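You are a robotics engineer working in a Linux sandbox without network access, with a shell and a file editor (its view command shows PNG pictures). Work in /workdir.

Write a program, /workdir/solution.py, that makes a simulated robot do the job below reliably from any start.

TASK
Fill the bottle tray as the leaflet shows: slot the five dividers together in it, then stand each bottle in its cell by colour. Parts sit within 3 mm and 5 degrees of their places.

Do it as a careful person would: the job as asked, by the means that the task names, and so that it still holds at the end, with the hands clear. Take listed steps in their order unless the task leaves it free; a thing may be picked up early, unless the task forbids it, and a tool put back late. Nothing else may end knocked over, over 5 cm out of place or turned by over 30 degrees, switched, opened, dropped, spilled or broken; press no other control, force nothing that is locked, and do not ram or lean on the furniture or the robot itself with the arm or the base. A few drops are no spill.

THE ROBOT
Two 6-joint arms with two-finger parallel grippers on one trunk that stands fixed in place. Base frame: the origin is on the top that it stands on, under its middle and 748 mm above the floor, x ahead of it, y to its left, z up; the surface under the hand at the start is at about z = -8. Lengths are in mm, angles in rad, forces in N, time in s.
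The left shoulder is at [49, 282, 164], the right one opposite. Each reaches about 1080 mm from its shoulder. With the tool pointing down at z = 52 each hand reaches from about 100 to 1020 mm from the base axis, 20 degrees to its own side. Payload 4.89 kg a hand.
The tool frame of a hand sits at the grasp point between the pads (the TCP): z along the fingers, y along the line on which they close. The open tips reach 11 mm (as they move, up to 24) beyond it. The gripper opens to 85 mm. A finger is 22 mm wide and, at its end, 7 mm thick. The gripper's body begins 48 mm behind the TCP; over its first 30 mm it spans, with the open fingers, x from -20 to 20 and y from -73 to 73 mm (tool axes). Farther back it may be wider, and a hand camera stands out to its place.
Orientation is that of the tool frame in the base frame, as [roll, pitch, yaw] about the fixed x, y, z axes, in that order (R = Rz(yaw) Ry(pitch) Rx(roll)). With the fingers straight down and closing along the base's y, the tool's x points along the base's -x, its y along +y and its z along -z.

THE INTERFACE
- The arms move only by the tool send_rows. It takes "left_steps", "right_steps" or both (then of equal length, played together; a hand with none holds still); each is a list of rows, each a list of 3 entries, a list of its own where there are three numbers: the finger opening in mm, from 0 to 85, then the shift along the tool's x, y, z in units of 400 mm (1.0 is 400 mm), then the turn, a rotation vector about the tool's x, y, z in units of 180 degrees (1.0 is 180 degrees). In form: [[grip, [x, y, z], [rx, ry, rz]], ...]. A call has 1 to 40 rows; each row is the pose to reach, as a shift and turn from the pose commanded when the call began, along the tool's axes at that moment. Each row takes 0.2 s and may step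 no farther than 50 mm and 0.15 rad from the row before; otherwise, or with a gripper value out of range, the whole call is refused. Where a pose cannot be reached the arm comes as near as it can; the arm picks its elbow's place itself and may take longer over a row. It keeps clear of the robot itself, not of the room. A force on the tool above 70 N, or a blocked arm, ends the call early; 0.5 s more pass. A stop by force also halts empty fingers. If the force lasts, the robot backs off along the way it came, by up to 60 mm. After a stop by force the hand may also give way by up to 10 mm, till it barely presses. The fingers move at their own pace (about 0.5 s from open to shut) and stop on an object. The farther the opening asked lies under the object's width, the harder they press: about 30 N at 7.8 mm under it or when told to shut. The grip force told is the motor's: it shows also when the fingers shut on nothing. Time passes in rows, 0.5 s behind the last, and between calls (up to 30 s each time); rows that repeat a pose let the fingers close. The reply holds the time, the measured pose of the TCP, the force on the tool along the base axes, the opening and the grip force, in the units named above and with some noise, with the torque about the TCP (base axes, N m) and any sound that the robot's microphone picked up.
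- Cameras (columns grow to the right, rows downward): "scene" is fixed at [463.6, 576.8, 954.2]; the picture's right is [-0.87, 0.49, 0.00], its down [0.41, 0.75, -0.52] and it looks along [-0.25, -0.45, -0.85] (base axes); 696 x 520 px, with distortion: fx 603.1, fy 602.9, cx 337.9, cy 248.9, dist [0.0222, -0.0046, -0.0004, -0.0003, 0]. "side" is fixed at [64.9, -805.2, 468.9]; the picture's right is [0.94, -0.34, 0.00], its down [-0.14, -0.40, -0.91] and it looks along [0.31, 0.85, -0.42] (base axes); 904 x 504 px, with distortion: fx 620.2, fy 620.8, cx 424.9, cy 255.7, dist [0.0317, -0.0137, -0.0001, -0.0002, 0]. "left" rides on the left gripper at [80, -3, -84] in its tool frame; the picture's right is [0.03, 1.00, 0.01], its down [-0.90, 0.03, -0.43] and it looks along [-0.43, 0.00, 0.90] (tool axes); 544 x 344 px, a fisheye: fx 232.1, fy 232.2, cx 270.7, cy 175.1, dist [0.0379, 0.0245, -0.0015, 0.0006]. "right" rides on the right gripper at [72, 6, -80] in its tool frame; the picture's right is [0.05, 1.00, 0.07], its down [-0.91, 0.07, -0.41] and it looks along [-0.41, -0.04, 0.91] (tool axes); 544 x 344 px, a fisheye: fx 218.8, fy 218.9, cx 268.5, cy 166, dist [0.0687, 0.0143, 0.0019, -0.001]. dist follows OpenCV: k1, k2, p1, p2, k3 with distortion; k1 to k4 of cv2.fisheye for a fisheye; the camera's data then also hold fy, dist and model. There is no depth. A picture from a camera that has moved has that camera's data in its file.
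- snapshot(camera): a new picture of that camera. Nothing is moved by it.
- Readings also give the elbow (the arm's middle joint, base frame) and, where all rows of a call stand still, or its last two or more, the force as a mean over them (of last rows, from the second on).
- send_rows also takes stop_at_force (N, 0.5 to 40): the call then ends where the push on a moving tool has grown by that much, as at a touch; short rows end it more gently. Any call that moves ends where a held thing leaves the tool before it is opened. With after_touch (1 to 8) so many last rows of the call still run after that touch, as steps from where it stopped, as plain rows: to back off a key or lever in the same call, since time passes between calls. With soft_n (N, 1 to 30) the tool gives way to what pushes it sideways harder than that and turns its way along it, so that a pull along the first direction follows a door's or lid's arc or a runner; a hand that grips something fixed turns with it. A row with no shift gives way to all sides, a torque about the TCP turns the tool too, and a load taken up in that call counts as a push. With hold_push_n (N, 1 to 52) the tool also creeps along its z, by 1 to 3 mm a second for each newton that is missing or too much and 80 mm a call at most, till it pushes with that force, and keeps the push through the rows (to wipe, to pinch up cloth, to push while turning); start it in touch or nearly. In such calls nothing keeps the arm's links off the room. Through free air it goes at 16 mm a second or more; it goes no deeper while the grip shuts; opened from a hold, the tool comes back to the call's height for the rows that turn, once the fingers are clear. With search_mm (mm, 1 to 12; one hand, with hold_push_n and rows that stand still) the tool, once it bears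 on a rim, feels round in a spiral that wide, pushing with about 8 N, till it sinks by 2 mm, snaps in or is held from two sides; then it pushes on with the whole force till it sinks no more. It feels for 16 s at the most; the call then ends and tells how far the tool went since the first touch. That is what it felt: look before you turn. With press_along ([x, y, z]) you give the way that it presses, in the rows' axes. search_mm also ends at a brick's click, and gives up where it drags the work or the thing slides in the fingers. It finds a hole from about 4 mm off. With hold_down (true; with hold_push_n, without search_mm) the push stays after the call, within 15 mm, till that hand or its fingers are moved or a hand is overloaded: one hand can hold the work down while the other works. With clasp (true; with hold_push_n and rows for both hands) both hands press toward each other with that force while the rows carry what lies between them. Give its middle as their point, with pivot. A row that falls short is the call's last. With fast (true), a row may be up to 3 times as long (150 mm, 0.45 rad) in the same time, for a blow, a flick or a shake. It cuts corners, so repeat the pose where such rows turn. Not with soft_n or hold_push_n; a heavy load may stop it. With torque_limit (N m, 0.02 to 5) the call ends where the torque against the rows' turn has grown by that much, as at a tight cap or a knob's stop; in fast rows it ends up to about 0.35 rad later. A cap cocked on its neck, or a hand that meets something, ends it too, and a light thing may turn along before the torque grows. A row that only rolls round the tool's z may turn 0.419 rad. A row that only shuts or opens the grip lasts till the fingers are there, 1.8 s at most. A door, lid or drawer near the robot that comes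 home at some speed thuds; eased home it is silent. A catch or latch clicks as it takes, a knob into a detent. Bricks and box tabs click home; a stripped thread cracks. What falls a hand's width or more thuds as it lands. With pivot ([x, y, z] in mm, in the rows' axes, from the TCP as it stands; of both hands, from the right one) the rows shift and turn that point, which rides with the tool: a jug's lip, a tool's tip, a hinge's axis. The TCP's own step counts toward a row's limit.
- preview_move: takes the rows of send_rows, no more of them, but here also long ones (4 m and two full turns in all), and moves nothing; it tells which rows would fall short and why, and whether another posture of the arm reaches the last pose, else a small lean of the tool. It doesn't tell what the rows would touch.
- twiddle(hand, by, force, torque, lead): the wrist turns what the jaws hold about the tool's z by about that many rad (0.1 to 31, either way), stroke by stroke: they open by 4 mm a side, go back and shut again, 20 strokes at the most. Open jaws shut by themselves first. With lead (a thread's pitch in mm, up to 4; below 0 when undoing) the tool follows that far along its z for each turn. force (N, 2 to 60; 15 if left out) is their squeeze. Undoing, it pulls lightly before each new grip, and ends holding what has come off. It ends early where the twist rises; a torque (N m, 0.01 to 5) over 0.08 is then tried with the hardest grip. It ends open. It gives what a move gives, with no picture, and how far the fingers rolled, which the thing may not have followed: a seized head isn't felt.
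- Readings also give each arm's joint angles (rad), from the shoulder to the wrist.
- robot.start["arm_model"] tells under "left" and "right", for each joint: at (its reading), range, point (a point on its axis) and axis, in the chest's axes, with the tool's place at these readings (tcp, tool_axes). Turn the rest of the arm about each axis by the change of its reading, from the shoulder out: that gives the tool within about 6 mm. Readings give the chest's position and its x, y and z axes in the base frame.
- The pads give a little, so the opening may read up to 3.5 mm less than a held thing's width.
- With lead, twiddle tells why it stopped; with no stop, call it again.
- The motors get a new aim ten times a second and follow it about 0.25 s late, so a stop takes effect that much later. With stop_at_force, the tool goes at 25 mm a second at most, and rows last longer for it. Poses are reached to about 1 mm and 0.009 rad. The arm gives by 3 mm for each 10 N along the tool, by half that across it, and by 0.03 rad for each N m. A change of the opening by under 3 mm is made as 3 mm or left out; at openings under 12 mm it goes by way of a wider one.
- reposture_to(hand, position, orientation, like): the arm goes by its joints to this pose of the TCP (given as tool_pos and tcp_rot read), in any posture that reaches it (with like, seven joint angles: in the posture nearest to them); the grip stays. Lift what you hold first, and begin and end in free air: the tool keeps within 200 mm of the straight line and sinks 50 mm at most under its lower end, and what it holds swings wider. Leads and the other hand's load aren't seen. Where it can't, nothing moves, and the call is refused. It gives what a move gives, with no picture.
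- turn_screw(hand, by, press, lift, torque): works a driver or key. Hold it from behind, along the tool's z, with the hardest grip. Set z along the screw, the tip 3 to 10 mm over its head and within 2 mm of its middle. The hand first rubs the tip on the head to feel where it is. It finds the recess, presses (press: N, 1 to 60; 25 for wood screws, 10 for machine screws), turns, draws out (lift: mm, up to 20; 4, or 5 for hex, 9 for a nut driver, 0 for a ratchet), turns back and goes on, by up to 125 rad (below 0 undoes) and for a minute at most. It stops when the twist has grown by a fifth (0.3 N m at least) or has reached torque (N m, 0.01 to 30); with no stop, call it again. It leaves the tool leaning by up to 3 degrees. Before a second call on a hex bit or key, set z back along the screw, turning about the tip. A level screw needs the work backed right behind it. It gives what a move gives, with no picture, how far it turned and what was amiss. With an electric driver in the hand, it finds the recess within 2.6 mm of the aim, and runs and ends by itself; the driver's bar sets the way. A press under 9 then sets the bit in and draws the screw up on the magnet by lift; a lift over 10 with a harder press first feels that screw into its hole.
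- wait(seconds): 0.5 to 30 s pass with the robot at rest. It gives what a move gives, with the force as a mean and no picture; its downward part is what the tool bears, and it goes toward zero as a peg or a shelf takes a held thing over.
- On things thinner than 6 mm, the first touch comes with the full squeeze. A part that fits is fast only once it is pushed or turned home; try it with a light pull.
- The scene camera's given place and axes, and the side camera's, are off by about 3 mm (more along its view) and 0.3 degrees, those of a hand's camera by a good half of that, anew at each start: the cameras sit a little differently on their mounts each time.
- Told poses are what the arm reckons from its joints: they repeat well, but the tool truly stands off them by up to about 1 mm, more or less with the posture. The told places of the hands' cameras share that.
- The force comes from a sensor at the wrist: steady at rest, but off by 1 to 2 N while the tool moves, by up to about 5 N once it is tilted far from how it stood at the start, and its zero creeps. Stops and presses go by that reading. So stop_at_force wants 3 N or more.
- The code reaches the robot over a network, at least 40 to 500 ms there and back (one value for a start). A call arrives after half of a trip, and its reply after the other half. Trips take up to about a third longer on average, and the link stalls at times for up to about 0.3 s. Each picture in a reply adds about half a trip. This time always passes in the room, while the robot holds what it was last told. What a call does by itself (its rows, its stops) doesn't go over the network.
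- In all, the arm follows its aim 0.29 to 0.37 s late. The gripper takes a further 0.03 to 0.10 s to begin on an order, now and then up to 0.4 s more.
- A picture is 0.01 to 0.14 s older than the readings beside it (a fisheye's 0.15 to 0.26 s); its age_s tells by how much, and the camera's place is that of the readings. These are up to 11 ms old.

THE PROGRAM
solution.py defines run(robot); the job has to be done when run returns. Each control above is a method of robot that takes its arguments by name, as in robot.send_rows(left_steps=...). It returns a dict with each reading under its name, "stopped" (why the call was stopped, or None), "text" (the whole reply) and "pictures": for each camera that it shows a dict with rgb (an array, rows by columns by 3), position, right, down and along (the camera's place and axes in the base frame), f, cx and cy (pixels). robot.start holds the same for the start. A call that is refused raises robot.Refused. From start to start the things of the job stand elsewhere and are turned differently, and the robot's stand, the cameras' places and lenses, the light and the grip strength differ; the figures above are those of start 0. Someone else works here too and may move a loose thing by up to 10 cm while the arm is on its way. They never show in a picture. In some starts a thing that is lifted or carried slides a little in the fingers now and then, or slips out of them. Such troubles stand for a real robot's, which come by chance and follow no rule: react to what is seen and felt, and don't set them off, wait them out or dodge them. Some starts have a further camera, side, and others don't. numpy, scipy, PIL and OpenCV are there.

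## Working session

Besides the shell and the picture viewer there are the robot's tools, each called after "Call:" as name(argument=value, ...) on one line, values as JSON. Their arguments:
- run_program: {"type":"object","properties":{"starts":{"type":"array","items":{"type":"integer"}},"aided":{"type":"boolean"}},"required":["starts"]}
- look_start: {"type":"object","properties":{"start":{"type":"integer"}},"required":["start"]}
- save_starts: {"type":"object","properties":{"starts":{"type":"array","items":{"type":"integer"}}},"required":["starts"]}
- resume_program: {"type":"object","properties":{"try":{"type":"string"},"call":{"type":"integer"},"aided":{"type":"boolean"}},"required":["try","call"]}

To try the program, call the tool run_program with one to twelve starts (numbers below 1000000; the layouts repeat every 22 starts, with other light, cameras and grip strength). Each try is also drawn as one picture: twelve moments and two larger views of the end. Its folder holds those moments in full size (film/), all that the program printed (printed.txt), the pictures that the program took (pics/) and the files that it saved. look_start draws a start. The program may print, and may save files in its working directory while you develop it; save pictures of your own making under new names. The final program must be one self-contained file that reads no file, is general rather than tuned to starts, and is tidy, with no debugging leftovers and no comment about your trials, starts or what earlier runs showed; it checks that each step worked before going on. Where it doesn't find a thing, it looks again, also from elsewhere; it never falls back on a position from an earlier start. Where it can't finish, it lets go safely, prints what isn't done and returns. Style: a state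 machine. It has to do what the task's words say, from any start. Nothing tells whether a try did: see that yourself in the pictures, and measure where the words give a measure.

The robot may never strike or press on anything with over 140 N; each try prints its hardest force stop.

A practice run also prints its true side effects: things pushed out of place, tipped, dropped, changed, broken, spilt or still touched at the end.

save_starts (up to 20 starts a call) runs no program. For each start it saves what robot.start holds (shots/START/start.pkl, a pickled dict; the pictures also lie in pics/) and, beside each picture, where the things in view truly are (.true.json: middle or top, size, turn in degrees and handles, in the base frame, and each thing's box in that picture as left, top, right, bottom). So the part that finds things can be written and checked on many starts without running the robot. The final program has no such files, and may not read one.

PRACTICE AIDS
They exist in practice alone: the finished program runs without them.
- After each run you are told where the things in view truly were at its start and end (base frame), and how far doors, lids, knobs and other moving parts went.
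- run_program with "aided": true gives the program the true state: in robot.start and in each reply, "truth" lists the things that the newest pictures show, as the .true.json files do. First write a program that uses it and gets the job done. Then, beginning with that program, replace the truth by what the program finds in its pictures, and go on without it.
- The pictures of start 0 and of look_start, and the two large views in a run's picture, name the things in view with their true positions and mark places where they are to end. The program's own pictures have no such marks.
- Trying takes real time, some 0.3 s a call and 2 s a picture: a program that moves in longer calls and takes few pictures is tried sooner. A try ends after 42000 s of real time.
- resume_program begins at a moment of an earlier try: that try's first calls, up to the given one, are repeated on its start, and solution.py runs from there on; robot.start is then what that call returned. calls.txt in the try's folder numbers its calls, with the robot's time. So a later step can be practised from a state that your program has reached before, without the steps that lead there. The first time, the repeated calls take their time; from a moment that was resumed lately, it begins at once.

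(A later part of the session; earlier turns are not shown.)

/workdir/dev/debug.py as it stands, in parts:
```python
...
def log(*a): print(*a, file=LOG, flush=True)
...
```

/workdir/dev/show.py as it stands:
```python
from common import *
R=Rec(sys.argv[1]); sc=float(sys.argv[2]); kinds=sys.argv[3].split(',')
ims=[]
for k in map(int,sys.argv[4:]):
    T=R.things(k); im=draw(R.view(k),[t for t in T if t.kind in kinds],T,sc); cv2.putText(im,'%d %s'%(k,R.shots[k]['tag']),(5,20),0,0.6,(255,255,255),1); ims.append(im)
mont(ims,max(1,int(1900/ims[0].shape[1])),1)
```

```bash
cd /workdir/runs; cat > /workdir/dev/lg.sh <<'E'
# condensed log: lg.sh RUN from to
awk -v a=${2:-0} -v b=${3:-99999} '{if ($1+0>0 && $1!="stop") t=$1+0; if (t>=a && t<=b) print}' /workdir/runs/$1/log.txt | grep -vE " (release|press|lift|carry|recover|insert|take_over) +[0-9.]+s *$" | sed -E 's/ +[0-9.]+s / /; s/table .*missing/miss/; s/leaflet True//; s/stopped in row [0-9]+ \([a-z]+ hand\)://; s/array//g; s/ divider//g; s/\| tray.*off/off/; s/\| tray.*//; s/ +/ /g' | cut -c1-170
E
sh /workdir/dev/lg.sh 013_start33 120 900
```

```text
 122 23 grasp 
 137 23 align err[-0.3 -1.3 -2.2] tilt 0.2/0 0.87/0.75/147 d[-0.1 0. 0. -0.1 -0.1 -0.1] n6 W 
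 stop left [323.9 53.7 79.7] F [ 0.3 -0.2 0. ] w 4.0 the force [] short 5.3
 stop left [323.8 30.1 96.7] F [-0.8 0.2 0.8] w 0.0 the force [] short 13.0
 157 27 check off [0.1 0.4] 0.99/0.99/70 true err[-0.2 -1.2 -2.7] tilt 0.0/0
 157 28 choose short at [201.9 271.1 37.4] by left w4 p[20. 58.] dir[ 0. -0. -1.] cost 7.8 
 164 28 approach err[ 0.6 0.3 -2.6] tilt 0.0/0 0.96/0.72/78 d[-0.2 0.4 -0. -0. -0. 0.2]
 172 29 grasp 
 stop left [215.9 284.6 157.9] F [ 0.6 0.2 -0.5] w 0.0 INJECTED: the held thing left the tool [] short -0.5
 206 29 search miss [] []
 206 35 examine miss [] []
 206 35 choose short at [199.8 270.2 37.3] by left w4 p[20. 58.] dir[ 0. -0. -1.] cost 9.7 
 217 35 approach err[ 0.3 0.8 -2.7] tilt 0.0/1 0.88/0.72/80 d[ 0.8 0.1 0. 0. 0. -0. ]
 226 36 grasp 
 stop left [254.2 131.9 191.2] F [-0.3 0.7 -0.5] w 0.0 INJECTED: the held thing left the tool [] short 32.0
 248 36 search miss [('short', None)] [] leads [([212.5, 186.3, 48.5])]
 272 42 examine miss [] [('short', ([212.2, 185.9, 47.6]), 'err[ 0.2 -0.1 -3.4] tilt 30.1/30')]
 272 47 examine miss [] [('short', ([212.2, 185.9, 47.6]), '')]
 272 47 choose short at [212.2 185.9 47.6] by left w4 p[20. 58.] dir[ 0. -0. -1.] cost 3.5 
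 277 47 approach err[-0.1 -0.9 -1.8] tilt 29.4/30 0.96/0.99/57 d[ 0. -0.2 1.8 0.1 0.7 -0. ]
 286 48 grasp 
 296 48 align err[ 0.3 -0.3 -2.4] tilt 0.4/1 0.83/0.71/135 d[-0. 0.1 0.1 0. -0.5 0.1] n6 W 
 stop left [283.8 -2.5 72.1] F [1.3 0.2 0.5] w 4.0 the force [] short 6.6
 stop left [283.7 18.7 95.1] F [ 0.2 -0.1 2.2] w 0.0 the force [] short 12.8
 316 52 check off [0.7 0.5] 0.86/0.99/72 true err[-0.5 -0.4 -2.7] tilt 0.0/0
 316 53 choose short at [254.2 217.2 37.4] by left w4 p[20. 58.] dir[ 0. -0. -1.] cost 5.1 
 327 53 approach err[ 2.4 -1.9 -2.6] tilt 0.0/4 0.85/0.99/78 d[-2.1 -1. -0. -0. 0. -0.7]
 336 54 grasp 
 stop left [267.1 228. 158.5] F [ 0.3 0.1 -0.2] w 0.0 INJECTED: the held thing left the tool [] short 0.1
 356 54 search miss [] []
 356 60 examine miss [] []
 356 60 choose short at [251.6 213.8 37.3] by left w4 p[20. 58.] dir[ 0. -0. -1.] cost 3.4 
 361 60 approach err[-0.7 -0.1 -2.7] tilt 0.0/1 0.88/0.72/80 d[-0.8 -0.5 0. -0. -0. -0.4]
 370 61 grasp 
 382 61 align err[ 0.3 0. -3.3] tilt 0.4/0 0.85/0.55/137 d[-0.2 -0.4 -0.4 -0.1 -0.3 0.2] n6 W 
 stop left [229.7 32.6 69.8] F [0.8 0.1 1.2] w 4.0 the force [] short 5.9
 stop left [229.8 13.4 94.9] F [0.2 0.2 1.1] w 0.0 the force [] short 12.6
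 401 65 check off [-0.3 0.2] 0.97/0.99/72 true err[-1. 1.2 -2.7] tilt 0.0/0
 401 66 choose short at [277.7 187.5 37.4] by left w4 p[20. 58.] dir[ 0. -0. -1.] cost 3.4 
 409 66 approach err[ 0.5 -0.5 -2.6] tilt 0.0/0 0.95/0.99/79 d[-0.2 0.2 0. 0. -0. -0.3]
 418 67 grasp 
 stop left [234.6 121.4 190.8] F [0.8 0.8 0.1] w 0.0 INJECTED: the held thing left the tool [] short 31.6
 443 67 search miss [('short', None)] [] leads [([260.6, 113.3, 0.7])]
 468 73 examine miss [] [('short', ([260.7, 113.4, 0.7]), 'err[-0.3 -0.6 -2.3] tilt 100.5/97')]
 468 78 examine miss [] [('short', ([260.7, 113.4, 0.7]), '')]
 468 78 choose 
 stop left [260.7 117.5 30. ] F [0.9 0. 0.8] w 0.0 the force [] short 17.4
 stop left [262.8 117.5 30.1] F [2.9 0.1 4.6] w 0.0 the force [] short 2.6
 492 78 drag 
 505 78 search miss [('short', None)] [] leads [([260.5, 113.4, 0.8])]
 530 84 examine miss [] [('short', ([260.9, 113.3, 0.7]), 'err[-0.1 -0.7 -2.3] tilt 100.3/97')]
 530 89 examine miss [] [('short', ([260.9, 113.3, 0.7]), '')]
 530 89 choose 
 stop left [259.8 118.5 30.4] F [ 0.9 -0.2 0.9] w 0.0 the force [] short 17.9
 stop left [264. 117.6 30.3] F [2.1 1. 3. ] w 0.0 the force [] short 2.4
 554 89 drag 
 567 89 search miss [('short', None)] [] leads [([260.9, 113.2, 0.5])]
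 592 95 examine miss [] [('short', ([260.9, 113.2, 0.9]), 'err[-0.1 -0.8 -2.1] tilt 100.5/97')]
 592 100 examine miss [] [('short', ([260.9, 113.2, 0.9]), '')]
 592 100 choose 
 stop left [259.7 118.3 29.9] F [1. 0.3 1. ] w 0.0 the force [] short 17.2
 stop left [261.9 118.1 30.1] F [ 2.6 -0.6 3.6] w 0.0 the force [] short 2.7
 616 100 drag 
 629 100 search miss [('short', None)] [] leads [([260.5, 113.1, 0.6])]
 654 106 examine miss [] [('short', ([260.9, 113.2, 0.7]), 'err[-0.1 -0.8 -2.3] tilt 100.3/97')]
 654 111 examine miss [] [('short', ([260.9, 113.2, 0.7]), '')]
 654 111 choose 
 stop left [259.9 116.8 30.1] F [ 1.6 -0.1 0.5] w 0.0 the force [] short 17.6
 stop left [265.4 117.4 30.1] F [2.5 0.5 2.7] w 0.0 the force [] short 2.5
 678 111 drag 
 691 111 search miss [('short', None)] [] leads [([261.1, 113.1, 0.6])]
 716 117 examine miss [] [('short', ([261.2, 113.1, 0.7]), 'err[ 0.2 -0.9 -2.3] tilt 100.1/97')]
 716 122 examine miss [] [('short', ([261.2, 113.1, 0.7]), '')]
 716 122 choose 
 stop left [260.2 117.4 30.1] F [0.8 0.2 0.7] w 0.0 the force [] short 17.6
 stop left [261.9 117.5 30.2] F [ 2.7 -0.2 3.6] w 0.0 the force [] short 2.6
 740 122 drag 
 753 122 search miss [('short', None)] [] leads [([261.1, 113. , 0.6])]
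 778 128 examine miss [] [('short', ([261.4, 112.9, 0.8]), 'err[ 0.4 -1.1 -2.2] tilt 100.5/97')]
 778 133 examine miss [] [('short', ([261.4, 112.9, 0.8]), '')]
 778 133 choose 
 stop left [261.2 117.4 30.3] F [ 1.1 -0.4 1.4] w 0.0 the force [] short 17.7
 stop left [263.3 117.2 30.2] F [ 2.7 -0.9 3.8] w 0.0 the force [] short 2.4
 802 133 drag 
 816 133 search miss [('short', None)] [] leads [([261.2, 112.8, 0.6])]
 840 139 examine miss [] [('short', ([261.5, 112.7, 0.8]), 'err[ 0.5 -0.3 -2.2] tilt 100.3/97')]
 840 144 examine miss [] [('short', ([261.5, 112.7, 0.8]), '')]
 840 144 choose 
 stop left [260.3 117. 30.3] F [ 0.1 -0.2 1.5] w 0.0 the force [] short 17.7
 stop left [262.8 117. 30.1] F [ 3.2 -0.5 4.3] w 0.0 the force [] short 2.3
 864 144 drag 
 878 144 search miss [('short', None)] [] leads [([261.4, 112.7, 0.8])]
```

```bash
cd /workdir/dev; sh lg.sh 013_start47 | grep -E "drag|stop.*w 0.0 the|examine.*err|RELAY|hand_over" | grep -v "short 1[0-3]\.[0-9]$" | cut -c1-130 | head -60;  sh lg.sh 013_start55 300 900 | grep -vE "examine.*'')|check|align"; python show.py 013_start33 1.6 short 73 75
```

```text
 336 48 examine miss [] [('short', ([231.6, 117.4, -2.2]), 'err[-0.4 0.4 -1.2] tilt 87.2/90')]
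 336 53 choose short at [231.6 117.4 -2.2] by left w70 p[28. 35.] dir[ 0. -1. 0.] cost 57.1 RELAY 
 376 54 hand_over short at [342.7 0.9 244.2] by right w4 p[20. 58.] dir[ 0. -0. -1.] cost 2.4 err[1.7 0.9 0.2] tilt 44.6/45 0.82/0
 stop left [275.4 148.1 192.2] F [ 0.9 -0.4 0.3] w 0.0 the held t [] short 31.7
 668 98 examine miss [] [('short', ([278.4, 136.2, 20.6]), 'err[-0.6 0.2 -2.4] tilt 50.5/51')]
 695 103 drag 
 737 109 examine miss [] [('short', ([278.8, 135.7, 11.7]), 'err[-1.2 -1.3 -1.3] tilt 115.7/112')]
 stop left [276.7 145.5 43.5] F [ 0.8 -0.7 1.5] w 0.0 the force [] short 16.1
 764 114 drag 
 806 120 examine miss [] [('short', ([275.7, 135.4, 11.4]), 'err[-1.3 -0.6 -0.6] tilt 115.0/112')]
 stop left [274.2 145.1 43.3] F [ 0.8 -1. 1.4] w 0.0 the force [] short 16.5
 832 125 drag 
 874 131 examine miss [] [('short', ([273.4, 133.1, 2.7]), 'err[-1.6 -0.9 -1.3] tilt 99.8/97')]
 stop left [273.1 137.4 30.1] F [ 1.3 -0.9 1.3] w 0.0 the force [] short 15.6
 901 136 drag 
 942 142 examine miss [] [('short', ([272.6, 133. , 2.7]), 'err[-1.4 -1. -1.3] tilt 100.0/97')]
 stop left [271.6 136.7 30.3] F [ 1. -0.7 1.8] w 0.0 the force [] short 15.8
 970 147 drag 
 1011 153 examine miss [] [('short', ([271.8, 132.8, 2.4]), 'err[-1.2 -1.2 -1.6] tilt 100.1/97')]
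 stop left [271.1 136.8 30.1] F [ 0.5 -0.6 2.1] w 0.0 the force [] short 15.9
 1038 158 drag 
 1080 164 examine miss [] [('short', ([271. , 132.9, 2.7]), 'err[-1. -1.1 -1.3] tilt 100.4/97')]
 stop left [270.8 137.4 30.3] F [ 0.7 -0.8 1.4] w 0.0 the force [] short 15.8
 1107 169 drag 
 1148 175 examine miss [] [('short', ([269.9, 133.1, 2.5]), 'err[-1.1 -0.9 -1.5] tilt 100.3/97')]
 stop left [269. 137.6 30.2] F [ 0.7 -0.7 1.1] w 0.0 the force [] short 15.8
 1176 180 drag 
 1217 186 examine miss [] [('short', ([269.1, 133.5, 2.5]), 'err[-0.9 -0.5 -1.5] tilt 99.8/97')]
 stop left [268.8 137.5 30.1] F [ 1. -0.6 1.5] w 0.0 the force [] short 15.8
 1244 191 drag 
 1286 197 examine miss [] [('short', ([268.2, 133.6, 2.5]), 'err[-0.8 -0.4 -1.5] tilt 100.2/97')]
 stop left [267.4 138.5 30.2] F [ 0.6 -0.9 1.8] w 0.0 the force [] short 15.9
 1313 202 drag 
 1354 208 examine miss [] [('short', ([267.2, 133.7, 2.5]), 'err[-1.8 -0.3 -1.5] tilt 100.0/97')]
 1354 213 choose short at [267.2 133.7 2.5] by left w70 p[28. 35.] dir[-0.3 0.9 0. ] cost 98.9 RELAY 
 1386 214 hand_over short at [338.9 2.2 245.8] by right w4 p[20. 58.] dir[ 0. -0. -1.] cost 2.4 err[-2.1 1.2 -0.2] tilt 44.2/45 0.
 307 41 search miss [] []
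 307 46 examine miss [] []
 307 46 choose short at [202.2 270.6 39.8] by left w4 p[20. 58.] dir[ 0. -0. -1.] cost 7.3 
 317 46 approach err[-0.4 -0.4 -2.2] tilt 0.0/0 0.95/0.72/57 d[-0.3 0.4 0. 0. 0. 0. ]
 326 47 grasp 
 stop left [325.4 45.9 71.9] F [-0.6 -0.3 1.3] w 4.1 the force [] short 6.4
 stop left [324.8 25.7 96.2] F [-0.7 -0.5 1.4] w 0.0 the force [] short 11.4
 354 52 choose short at [251.3 211.6 39.8] by left w4 p[20. 58.] dir[ 0. -0. -1.] cost 6.2 
 362 52 approach err[ 1.8 -3.4 -2.2] tilt 0.0/5 0.95/0.71/57 d[ 2.5 -0.9 -0. 0. -0. 0.7]
 370 53 grasp 
 stop left [277.9 41.4 71.3] F [-0.1 0.1 1.1] w 4.1 the force [] short 6.5
 stop left [278.2 19. 96.1] F [-0.2 0.5 1.3] w 0.0 the force [] short 11.3
 402 58 choose short at [274.6 190.3 39.8] by left w4 p[20. 58.] dir[ 0. -0. -1.] cost 3.4 
 410 58 approach err[-4.4 4.3 -2.2] tilt 0.0/0 0.21/0.84/57 d[ 1.3 0.5 0. 0. 0. -0.3]
 410 59 choose short at [269.3 176.8 39.8] by left w4 p[20. 58.] dir[ 0. -0. -1.] cost 3.5 
 417 59 approach err[-10. -9. -2.2] tilt 0.0/0 0.81/0.00/78 d[-0.1 0.4 -0. -0. 0. -0.5]
 425 60 grasp 
 stop left [236.2 52.9 193. ] F [-0.4 0.4 1. ] w 0.0 INJECTED: the held thing left the tool [] short 31.3
 450 60 search miss [('short', None)] [] leads [([237.5, 103.6, 6. ])]
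 474 65 examine miss [] [('short', ([237.8, 103.9, 5.9]), 'err[-0.2 -1.1 -2.1] tilt 77.4/78')]
 474 70 choose 
 stop left [239. 97.9 26.1] F [-0.6 0.1 1.3] w 0.0 the force [] short 8.0
 501 70 drag 
 514 70 search miss [('short', None)] [] leads [([193.4, 103.1, -1.2])]
 540 75 examine miss [] [('short', ([193.5, 102.7, -0.7]), 'err[-0.5 -1.3 -1.7] tilt 93.3/90')]
 540 80 choose 
 stop left [193. 103.4 26.1] F [-0.5 0. 1.5] w 0.0 the force [] short 15.7
 567 80 drag 
 581 80 search miss [('short', None)] [] leads [([151.7, 121.2, 0.6])]
 607 85 examine miss [] [('short', ([151.6, 121.2, -0.9]), 'err[-0.4 -0.8 -1.9] tilt 89.1/90')]
 607 90 choose short at [151.6 121.2 -0.9] by left w70 p[28. 35.] dir[0. 1. 0.] cost 59.1 RELAY 
 615 90 approach err[ 1.3 -0.5 -2.9] tilt 89.8/90 1.00/1.00/82 d[-1.7 0.9 -0.1 -0.7 -0. -0.2]
 stop left [125.5 118.4 13.6] F [-0.9 -0.2 0.1] w 85.3 the force [] short 9.6
 stop left [126.1 118.5 18.8] F [-0.1 0.1 0.6] w 68.0 the force [] short 0.7
 626 91 grasp 
 638 91 hand_over short at [340. 0. 246.8] by right w4 p[20. 58.] dir[ 0. -0. -1.] cost 2.4 
 662 93 search miss [('short', None)] [] leads [([153.4, 140.8, 0.9])]
 689 98 examine miss [] [('short', ([153.4, 140.6, -1.1]), 'err[ 0.4 -0.4 -2.1] tilt 90.2/90')]
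 689 103 choose short at [153.4 140.6 -1.1] by left w70 p[28. 35.] dir[0. 1. 0.] cost 55.2 RELAY 
 697 103 approach err[ 1.6 -0.4 -3.2] tilt 89.9/90 0.99/0.97/87 d[-1.3 1.1 0.1 0.3 -0. 0.5]
 stop left [126.3 140.1 9.3] F [-0.5 -0.3 1.2] w 85.3 the force [] short 5.6
 709 104 grasp 
 722 104 hand_over short at [341.5 3.3 327.8] by right w4 p[20. 58.] dir[ 0. -0. -1.] cost 2.4 err[ 0.5 -0.7 -0.2] tilt 43.7/45 0.79/0.90/96 d[ 0. -1.3 -0.4 1.2 0.6 -0.3]
 731 106 grasp 
 stop right [236.3 -9.5 73.7] F [-0.1 0.1 0.6] w 4.1 the forc [] short 6.2
 stop right [235.9 10.6 96.6] F [0.2 0.6 1.6] w 0.0 the forc [] short 11.8
 770 111 choose yellow bottle at [ 208.1 -286.9 48.8] by right w24 p[ 0. 96.] dir[ 0. -0. -1.] cost 7.8 
 786 111 approach err[-0.5 -0.1 -2.2] tilt 0.0/0 0.77/0.83/74 d[ 0.4 0.8 0. -0. 0. -0. ]
 794 112 grasp 
 stop right [308.5 -2.4 109.8] F [-0.2 0.4 0.5] w 23.5 the forc [] short 6.3
 820 117 choose white bottle at [ 254.9 -149.8 48.8] by right w24 p[ 0. 96.] dir[ 0. -0. -1.] cost 0.1 
 827 117 approach err[-0.4 -1.3 -2.2] tilt 0.0/0 0.92/0.95/72 d[-0.3 -0.5 0. -0. 0. -0. ]
 836 118 grasp 
 stop right [164.7 -24.2 110. ] F [-0.2 0.2 0.6] w 23.5 the forc [] short 6.3
 861 123 choose red bottle at [ 398.8 -325.2 48.8] by right w24 p[ 0. 96.] dir[ 0. -0. -1.] cost 0.1 
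 865 123 approach err[-0.5 -0.8 -2.2] tilt 0.0/0 0.79/0.87/76 d[-0.3 0.3 -0. 0. -0. 0. ]
 873 124 grasp 
 stop right [355.7 3.9 109.3] F [-0.2 0.5 1. ] w 24.0 the forc [] short 5.7
 897 129 choose blue bottle at [ 413.7 -201.6 48.8] by right w24 p[ 0. 96.] dir[ 0. -0. -1.] cost 0.1 
 900 129 approach err[-0.5 -0.7 -2.2] tilt 0.0/0 0.80/0.87/76 d[-0.3 -0.1 -0. 0. -0. 0. ]
```

View /workdir/dev/m1.png

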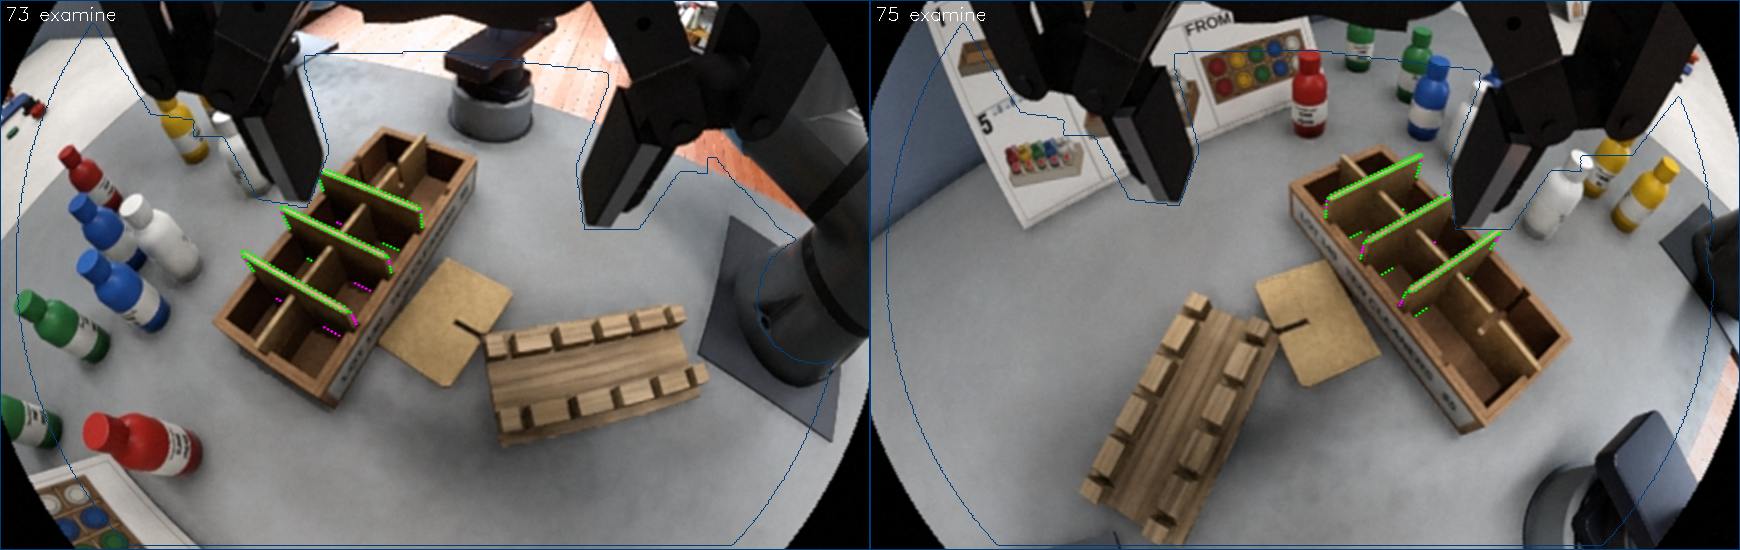

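```bash
cd /workdir/runs; grep -n -i -B1 -A1 "limit" 013_start55/calls.txt | cut -c1-260 | head; sh /workdir/dev/lg.sh 013_start55 900 1150 | grep -vE "examine.*'')|check|align|short [56]\.[0-9]$|grasp" | head -30
```

```text
 900 129 approach err[-0.5 -0.7 -2.2] tilt 0.0/0 0.80/0.87/76 d[-0.3 -0.1 -0. 0. -0. 0. ]
 933 135 choose green bottle at [ 503.2 -147.2 48.8] by right w24 p[ 0. 96.] dir[ 0. -0. -1.] cost 0.0 
 936 135 approach err[-0.9 -1.1 -2.2] tilt 0.0/0 0.72/0.83/74 d[-0.1 0.1 -0. 0. -0. 0. ]
 stop right [294.5 -28.7 237.1] F [ 0.2 0.3 -0.3] w 0.0 INJECTED: the held thing left the tool [] short -0.4
 974 136 search miss [('bottle', 'green')] [] leads [([ 299.9, -148.4, 17.2])]
 999 141 examine miss [] [('green bottle', ([ 299.7, -148.4, 16.8]), 'err[ 0.7 -0.4 -2.2] tilt 91.7/90')]
 999 146 choose green bottle at [ 299.7 -148.4 16.8] by right w24 p[ 0. 96.] dir[-0.5 -0. -0.9] cost 12.6 
 stop right [ 246.5 -151.3 234.2] F [0.3 0. 0. ] w 85.3 out of reach [] short 157.3
 1014 146 approach 
 stop right [ 246.6 -151.4 236.1] F [0.3 0.3 0. ] w 85.3 out of reach [] short -52.6
 1032 146 search miss [('bottle', 'green')] [] leads [([ 299.8, -148.5, 16.5])]
 1056 151 examine miss [] [('green bottle', ([ 299.8, -148.4, 16.8]), 'err[ 0.8 -0.4 -2.2] tilt 91.6/90')]
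 1056 156 choose green bottle at [ 299.8 -148.4 16.8] by right w24 p[ 0. 96.] dir[ 0.7 -0. -0.7] cost 23.4 
 1065 156 approach err[ 3.7 -0.4 -2.8] tilt 90.7/90 0.76/0.76/72 d[-0.7 0.3 -2.9 -0.2 0.9 -0. ]
 1102 162 choose yellow bottle at [ 268.7 -277.8 48.8] by right w24 p[ 0. 96.] dir[ 0. -0. -1.] cost 0.2 
 1105 162 approach err[-0.1 -0.8 -2.2] tilt 0.0/0 0.74/0.85/74 d[ 0.2 -3. 0. -0. -0. -0. ]
 1144 168 choose white bottle at [ 373.5 -130.8 48.8] by right w24 p[ 0. 96.] dir[ 0. -0. -1.] cost 0.1 
 1146 168 approach err[-0.3 -1.7 -2.2] tilt 0.0/0 0.91/0.91/74 d[ 0.2 1.1 0. 0. 0. -0. ]
```

```bash
cd /workdir/dev; ls ../runs/013_start55; grep -E " (62[0-9]|101[0-6])\.[0-9] ?s" ../runs/013_start55/calls.txt | cut -c1-330; sed -n 300,303p ../runs/013_start55/calls.txt | cut -c1-300; python show.py 013_start55 1.6 short 90 103
```

```text
calls.txt
film
film.png
log.txt
pics
printed.txt
shots.pkl
solution.py
313 621.6 s send_rows
314 622.6 s send_rows
315 623.6 s send_rows
316 624.6 s send_rows
317 625.6 s send_rows
318 627.8 s send_rows
529 1011.2 s send_rows
530 1014.3 s send_rows
531 1015.3 s send_rows
532 1016.3 s send_rows
300 596.4 s snapshot
301 600.3 s send_rows
302 600.4 s snapshot
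303 603.5 s send_rows
```

```bash
cd /workdir/dev && ls && wc -l parts/*.py debug.py && cat build.sh && cat parts/00_head.py parts/10_arm.py
```

```text
all.py
build.sh
cam0.py
cases.pkl
collect.py
common.py
d1.txt
d2.txt
debug.py
dry.py
ed.py
hue.py
leaf.pkl
lg.sh
lib0.py
lost.py
m1.png
m2.png
mk_leaf.py
mont.py
parts
parts_v1
show.py
show2.py
t1.py
t2.py
t3.py
t4.py
t5.py
t6.py
t7.py
t_col.py
t_dim.py
t_dim2.py
t_fall.py
t_find.py
t_ik.py
t_leaf.py
t_off.py
t_rack.py
t_relay.py
t_show.py
t_surv.py
t_tray.py
t_z.py
tr.py
   163 parts/00_head.py
    91 parts/10_arm.py
   186 parts/20_plan.py
   152 parts/30_view.py
   266 parts/40_fit.py
   123 parts/50_find.py
   178 parts/55_fallen.py
   209 parts/60_bench.py
   150 parts/70_hands.py
   220 parts/75_grips.py
   401 parts/80_job.py
    86 debug.py
  2225 total
cd /workdir; if [ "$1" = final ]; then cat dev/parts/*.py > solution.py; else cat dev/parts/*.py dev/debug.py > solution.py; fi; python -c "import solution" && wc -l solution.py
"""Fill the bottle tray: the long divider, the four short ones, then the bottles by colour.

The things are found by fitting their known shapes to the edges in the pictures. A state
machine (Job) takes one part after the other from where it is to its place, and looks or
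feels after every step. Lengths are in mm, angles in rad, forces in N. A pose is a 4 x 4
matrix; a part's own frame lies in the middle of its foot, x along its length and z up.
"""
import itertools

import cv2
import numpy as np
from scipy import ndimage
from scipy.spatial.transform import Rotation

HANDS = ("left", "right")
X, Y, Z = np.eye(3)

TRAY_HALF = np.array([127.0, 55.0])
TRAY_INNER = np.array([118.0, 46.0])
TRAY_HEIGHT = 46.0
TRAY_FLOOR = 4.0
GROOVES = (-72.0, -24.0, 24.0, 72.0)
GROOVE_MOUTH = 4.5
CELL_COLUMNS = (-96.0, -48.0, 0.0, 48.0, 96.0)
CELL_ROWS = (24.0, -24.0)
COLOURS = ("red", "yellow", "green", "blue", "white")

SIZES = {"tray": (254.0, 110.0, 46.0), "long": (244.0, 4.0, 54.0), "short": (100.0, 4.0, 70.0),
         "bottle": (40.0, 40.0, 104.0), "rack": (90.0, 190.0, 26.0), "leaflet": (420.0, 2.0, 297.0)}
SLOT_DEPTH = 28.0
RACK_FLOOR = 8.0
BOTTLE_HEIGHT = 104.0
BOTTLE_RADIUS = 20.0
CAP_RADIUS = 12.0
LEAFLET_LEAN, LEAFLET_FOOT = 0.54, 10.0
LEAFLET_DOTS = [(x, 0.0, z) for z in (74.5, 48.5) for x in (74.5, 100.5, 126.5, 152.5, 178.5)]


# ---------------------------------------------------------------------------- geometry

def unit(v):
    return v / (np.linalg.norm(v, axis=-1, keepdims=True) + 1e-12)


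def dot(a, b):
    return np.sum(a * b, axis=-1)


def wrap(angle):
    return (angle + np.pi) % (2 * np.pi) - np.pi


def pose(shift=(0, 0, 0), turn=(0, 0, 0)):
    """The pose with this origin and this rotation vector."""
    T = np.eye(4)
    T[:3, :3] = Rotation.from_rotvec(turn).as_matrix()
    T[:3, 3] = shift
    return T


def inverse(T):
    return np.linalg.inv(T)


def apply(T, points):
    return np.asarray(points, float) @ T[:3, :3].T + T[:3, 3]


def raised(T, by):
    return pose(Z * by) @ T


def turn_of(T):
    return Rotation.from_matrix(T[..., :3, :3]).as_rotvec()


def yaw_of(T):
    return np.arctan2(T[1, 0], T[0, 0])


def angle_between(a, b):
    return np.arccos(np.clip(dot(unit(a), unit(b)), -1, 1))


def tool_down(point, yaw, lean=0.0):
    """Fingers down at a point, the camera on the side that yaw names; lean raises the camera."""
    return pose(point, Z * yaw) @ pose(turn=X * np.pi) @ pose(turn=Y * lean)


def chain(a, b, radius, count):
    """Balls (x, y, z, radius) from a to b; a and b may be stacks of points."""
    a, b = np.broadcast_arrays(np.asarray(a, float), np.asarray(b, float))
    centres = a[..., None, :] + np.linspace(0, 1, count)[:, None] * (b - a)[..., None, :]
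    return np.concatenate([centres, np.full(centres.shape[:-1] + (1,), float(radius))], -1)


def carried(poses, balls):
    """Balls given in a frame, at one pose of that frame or at a stack of them."""
    centres = balls[:, :3] @ np.swapaxes(poses[..., :3, :3], -1, -2) + poses[..., None, :3, 3]
    return np.concatenate([centres, np.broadcast_to(balls[:, 3:], centres.shape[:-1] + (1,))], -1)


def gap_to_balls(moving, fixed):
    """Least gap between each set in a stack of balls and the other balls."""
    apart = np.linalg.norm(moving[..., :, None, :3] - fixed[..., None, :, :3], axis=-1)
    return (apart - moving[..., :, None, 3] - fixed[..., None, :, 3]).min(axis=(-1, -2))


def gap_to_box(moving, box):
    frame, half = box
    beyond = np.abs((moving[..., :3] - frame[:3, 3]) @ frame[:3, :3]) - half
    apart = np.linalg.norm(np.maximum(beyond, 0), axis=-1) + np.minimum(beyond.max(-1), 0)
    return (apart - moving[..., 3]).min(-1)


class Thing:
    """A thing on the table: its kind, its pose and, for a bottle, its colour."""

    def __init__(self, kind, at, colour=None):
        self.kind, self.at, self.colour = kind, at, colour
        self.size = np.array(SIZES[kind])

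    @property
    def name(self):
        return f"{self.colour} bottle" if self.colour else f"{self.kind} divider"

    @property
    def middle(self):
        return apply(self.at, Z * self.size[2] / 2)

    @property
    def top(self):
        return apply(self.at, Z * self.size[2])

    @property
    def tilt(self):
        return angle_between(self.at[:3, 2], Z)

    def boxes(self):
        """The boxes (frame, half sizes) that make up anything but a bottle."""
        half = self.size / 2
        own = [(Z * half[2], half)]
        if self.kind == "tray":
            wall = (TRAY_HALF[0] - TRAY_INNER[0]) / 2
            own = [(Z * half[2] + side * axis * (half - wall), half + axis * (wall - half)) for axis in (X, Y) for side in (-1, 1)]
        elif self.kind == "rack":
            own = [((x, 0, half[2]), np.array([8.0, *half[1:]])) for x in (-25, 25)]
            own.append((Z * RACK_FLOOR / 2, np.array([*half[:2], RACK_FLOOR / 2])))
        return [(self.at @ pose(centre), extent) for centre, extent in own]

    def covers(self, point, margin=0.0):
        """Whether a point lies over or under the thing's foot."""
        return bool((np.abs(apply(inverse(self.at), point)[:2]) < self.size[:2] / 2 + margin).all())

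    def balls(self):
        """Balls that fill a bottle, or line a divider's lower edge and ends."""
        if self.kind == "bottle":
            own = np.vstack([chain(Z * 16, Z * 64, 21, 4), chain(Z * 88, Z * 93, 13, 2)])
        else:
            end, up = X * (self.size[0] / 2 - 2), Z * (self.size[2] - 2)
            own = np.vstack([chain(Z * 3 - end, Z * 3 + end, 4, int(self.size[0] / 12)),
                             chain(end + Z * 15, end + up, 4, 4), chain(Z * 15 - end, up - end, 4, 4)])
        return carried(self.at, own)


# ---------------------------------------------------------------------------- the arms

UPPER_ARM, FOREARM, WRIST_LINK, TOOL_LENGTH = 425.0, 392.0, 100.0, 242.0
SHOULDER_OFFSET, WRIST_OFFSET = 138.0, 134.0
FINGER_REACH = 24.0
MAST = np.vstack([chain((0, 0, 20), (0, 0, 50), 46, 2), chain((20, 0, 92), (-90, 0, 92), 38, 4),
                  chain((0, 0, 120), (-170, 0, 820), 24, 22)])


def tip_reach(opening):
    """How far the fingertips stand out beyond the TCP."""
    return np.interp(opening, (0, 25, 45, 55, 70, 85), (FINGER_REACH, 23.7, 22.0, 20.3, 16.6, 11.0))


def tool_balls(opening):
    """The gripper with its camera, in the tool frame."""
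    balls = [chain((0, 0, -95), (0, 0, -215), 41, 4), [(-42, 0, -102, 28), (88, 0, -98, 27), (58, 0, -112, 14)]]
    tip = tip_reach(opening)
    for side in (-1, 1):
        pad = side * (opening / 2 + 7)
        balls += [chain((x, pad, tip - 8), (x, pad, tip - 34), 8, 3) for x in (-4, 4)]
        balls.append(chain((0, side * (opening / 2 + 14), tip - 53), (0, side * 52, -72), 17, 4))
        balls.append([(0, side * 25, -68, 23), (0, side * 52, -88, 21)])
    return np.vstack(balls)


class Arm:
    """Kinematics of one arm, elbow up; the left arm is the right one's mirror image."""

    def __init__(self, hand, start):
        model = start["arm_model"][hand]
        self.hand = hand
        self.base = np.array(model["point"][0]) + np.array(start["chest position"])
        self.side = 1.0 if hand == "right" else -1.0
        self.limits = np.delete(np.array(model["range"]), 2, axis=0)

    def wrist_frame(self, points, pointing):
        """Wrist centres, the arm's forward and sideways axes, and the wrist link's direction."""
        wrist = points - TOOL_LENGTH * pointing
        flat = (wrist - self.base)[:, :2]
        offset = np.arcsin(np.minimum(WRIST_OFFSET / (np.linalg.norm(flat, axis=1) + 1e-9), 1))
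        heading = np.arctan2(flat[:, 1], flat[:, 0]) - self.side * offset
        forward = np.stack([np.cos(heading), np.sin(heading), 0 * heading], -1)
        across = np.cross(Z, forward)
        return wrist, forward, self.side * across, unit(np.cross(pointing, across))

    def solve(self, poses):
        """Joint angles, whether they can be had, and the links' balls for a stack of poses."""
        pointing, tool_x = poses[:, :3, 2], poses[:, :3, 0]
        wrist, forward, inward, link = self.wrist_frame(poses[:, :3, 3], pointing)
        end = wrist - WRIST_LINK * link - self.base
        out, up = dot(end, forward), end[:, 2]
        bend = (out ** 2 + up ** 2 - UPPER_ARM ** 2 - FOREARM ** 2) / (2 * UPPER_ARM * FOREARM)
        elbow = np.arccos(np.clip(bend, -1, 1))
        lift = np.arctan2(out, up) - np.arctan2(FOREARM * np.sin(elbow), UPPER_ARM + FOREARM * np.cos(elbow))
        joints = np.stack([
            self.side * np.arctan2(forward[:, 1], forward[:, 0]), lift, elbow,
            lift + elbow + np.arctan2(link[:, 2], dot(link, forward)),
            np.arccos(np.clip(dot(pointing, inward), -1, 1)),
            self.side * np.arctan2(-dot(tool_x, np.cross(pointing, link)), -dot(tool_x, link))], -1)
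        possible = ((joints > self.limits[:, 0] + 0.06) & (joints < self.limits[:, 1] - 0.06)).all(1)
        possible &= (elbow > 0.22) & (dot(wrist - self.base, forward) > 90) & (np.sin(joints[:, 4]) > 0.3)

        joint = self.base + UPPER_ARM * (np.sin(lift)[:, None] * forward + np.cos(lift)[:, None] * Z)
        fore = self.base + out[:, None] * forward + up[:, None] * Z
        upper = np.concatenate([
            chain(self.base - Z * 120 + 0 * inward, self.base + Z * 15, 63, 4),
            chain(self.base + 90 * inward, self.base + SHOULDER_OFFSET * inward, 88, 3),
            chain(self.base + SHOULDER_OFFSET * inward, joint + SHOULDER_OFFSET * inward, 52, 10)], 1)
        middle = np.concatenate([chain(joint + 20 * inward, joint + 150 * inward, 60, 4),
                                 chain(joint + 7 * inward, fore + 7 * inward, 42, 10)], 1)
        lower = np.concatenate([chain(fore - 12 * inward, fore + WRIST_OFFSET * inward, 43, 4),
                                chain(wrist - 115 * link, wrist, 43, 4),
                                chain(wrist - 22 * pointing, wrist, 43, 1)], 1)
        return joints, possible, (upper, middle, lower)

    def balls(self, at, opening):
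        return np.vstack([part[0] for part in self.solve(at[None])[2]] + [carried(at, tool_balls(opening))])

    def poses_along(self, points, first, last, share):
        """Poses at the points that turn from the first to the last within the wrist's range."""
        pointing = unit(first[:3, 2] + share[:, None] * (last[:3, 2] - first[:3, 2]))
        rolls = self.side * self.solve(np.stack([first, last]))[0][:, 5]
        roll = (rolls[0] + share * (rolls[1] - rolls[0]))[:, None]
        link = self.wrist_frame(points, pointing)[3]
        tool_x = -link * np.cos(roll) - np.cross(pointing, link) * np.sin(roll)
        poses = np.tile(np.eye(4), (len(points), 1, 1))
        poses[:, :3] = np.stack([tool_x, np.cross(pointing, tool_x), pointing, points], -1)
        return poses
```

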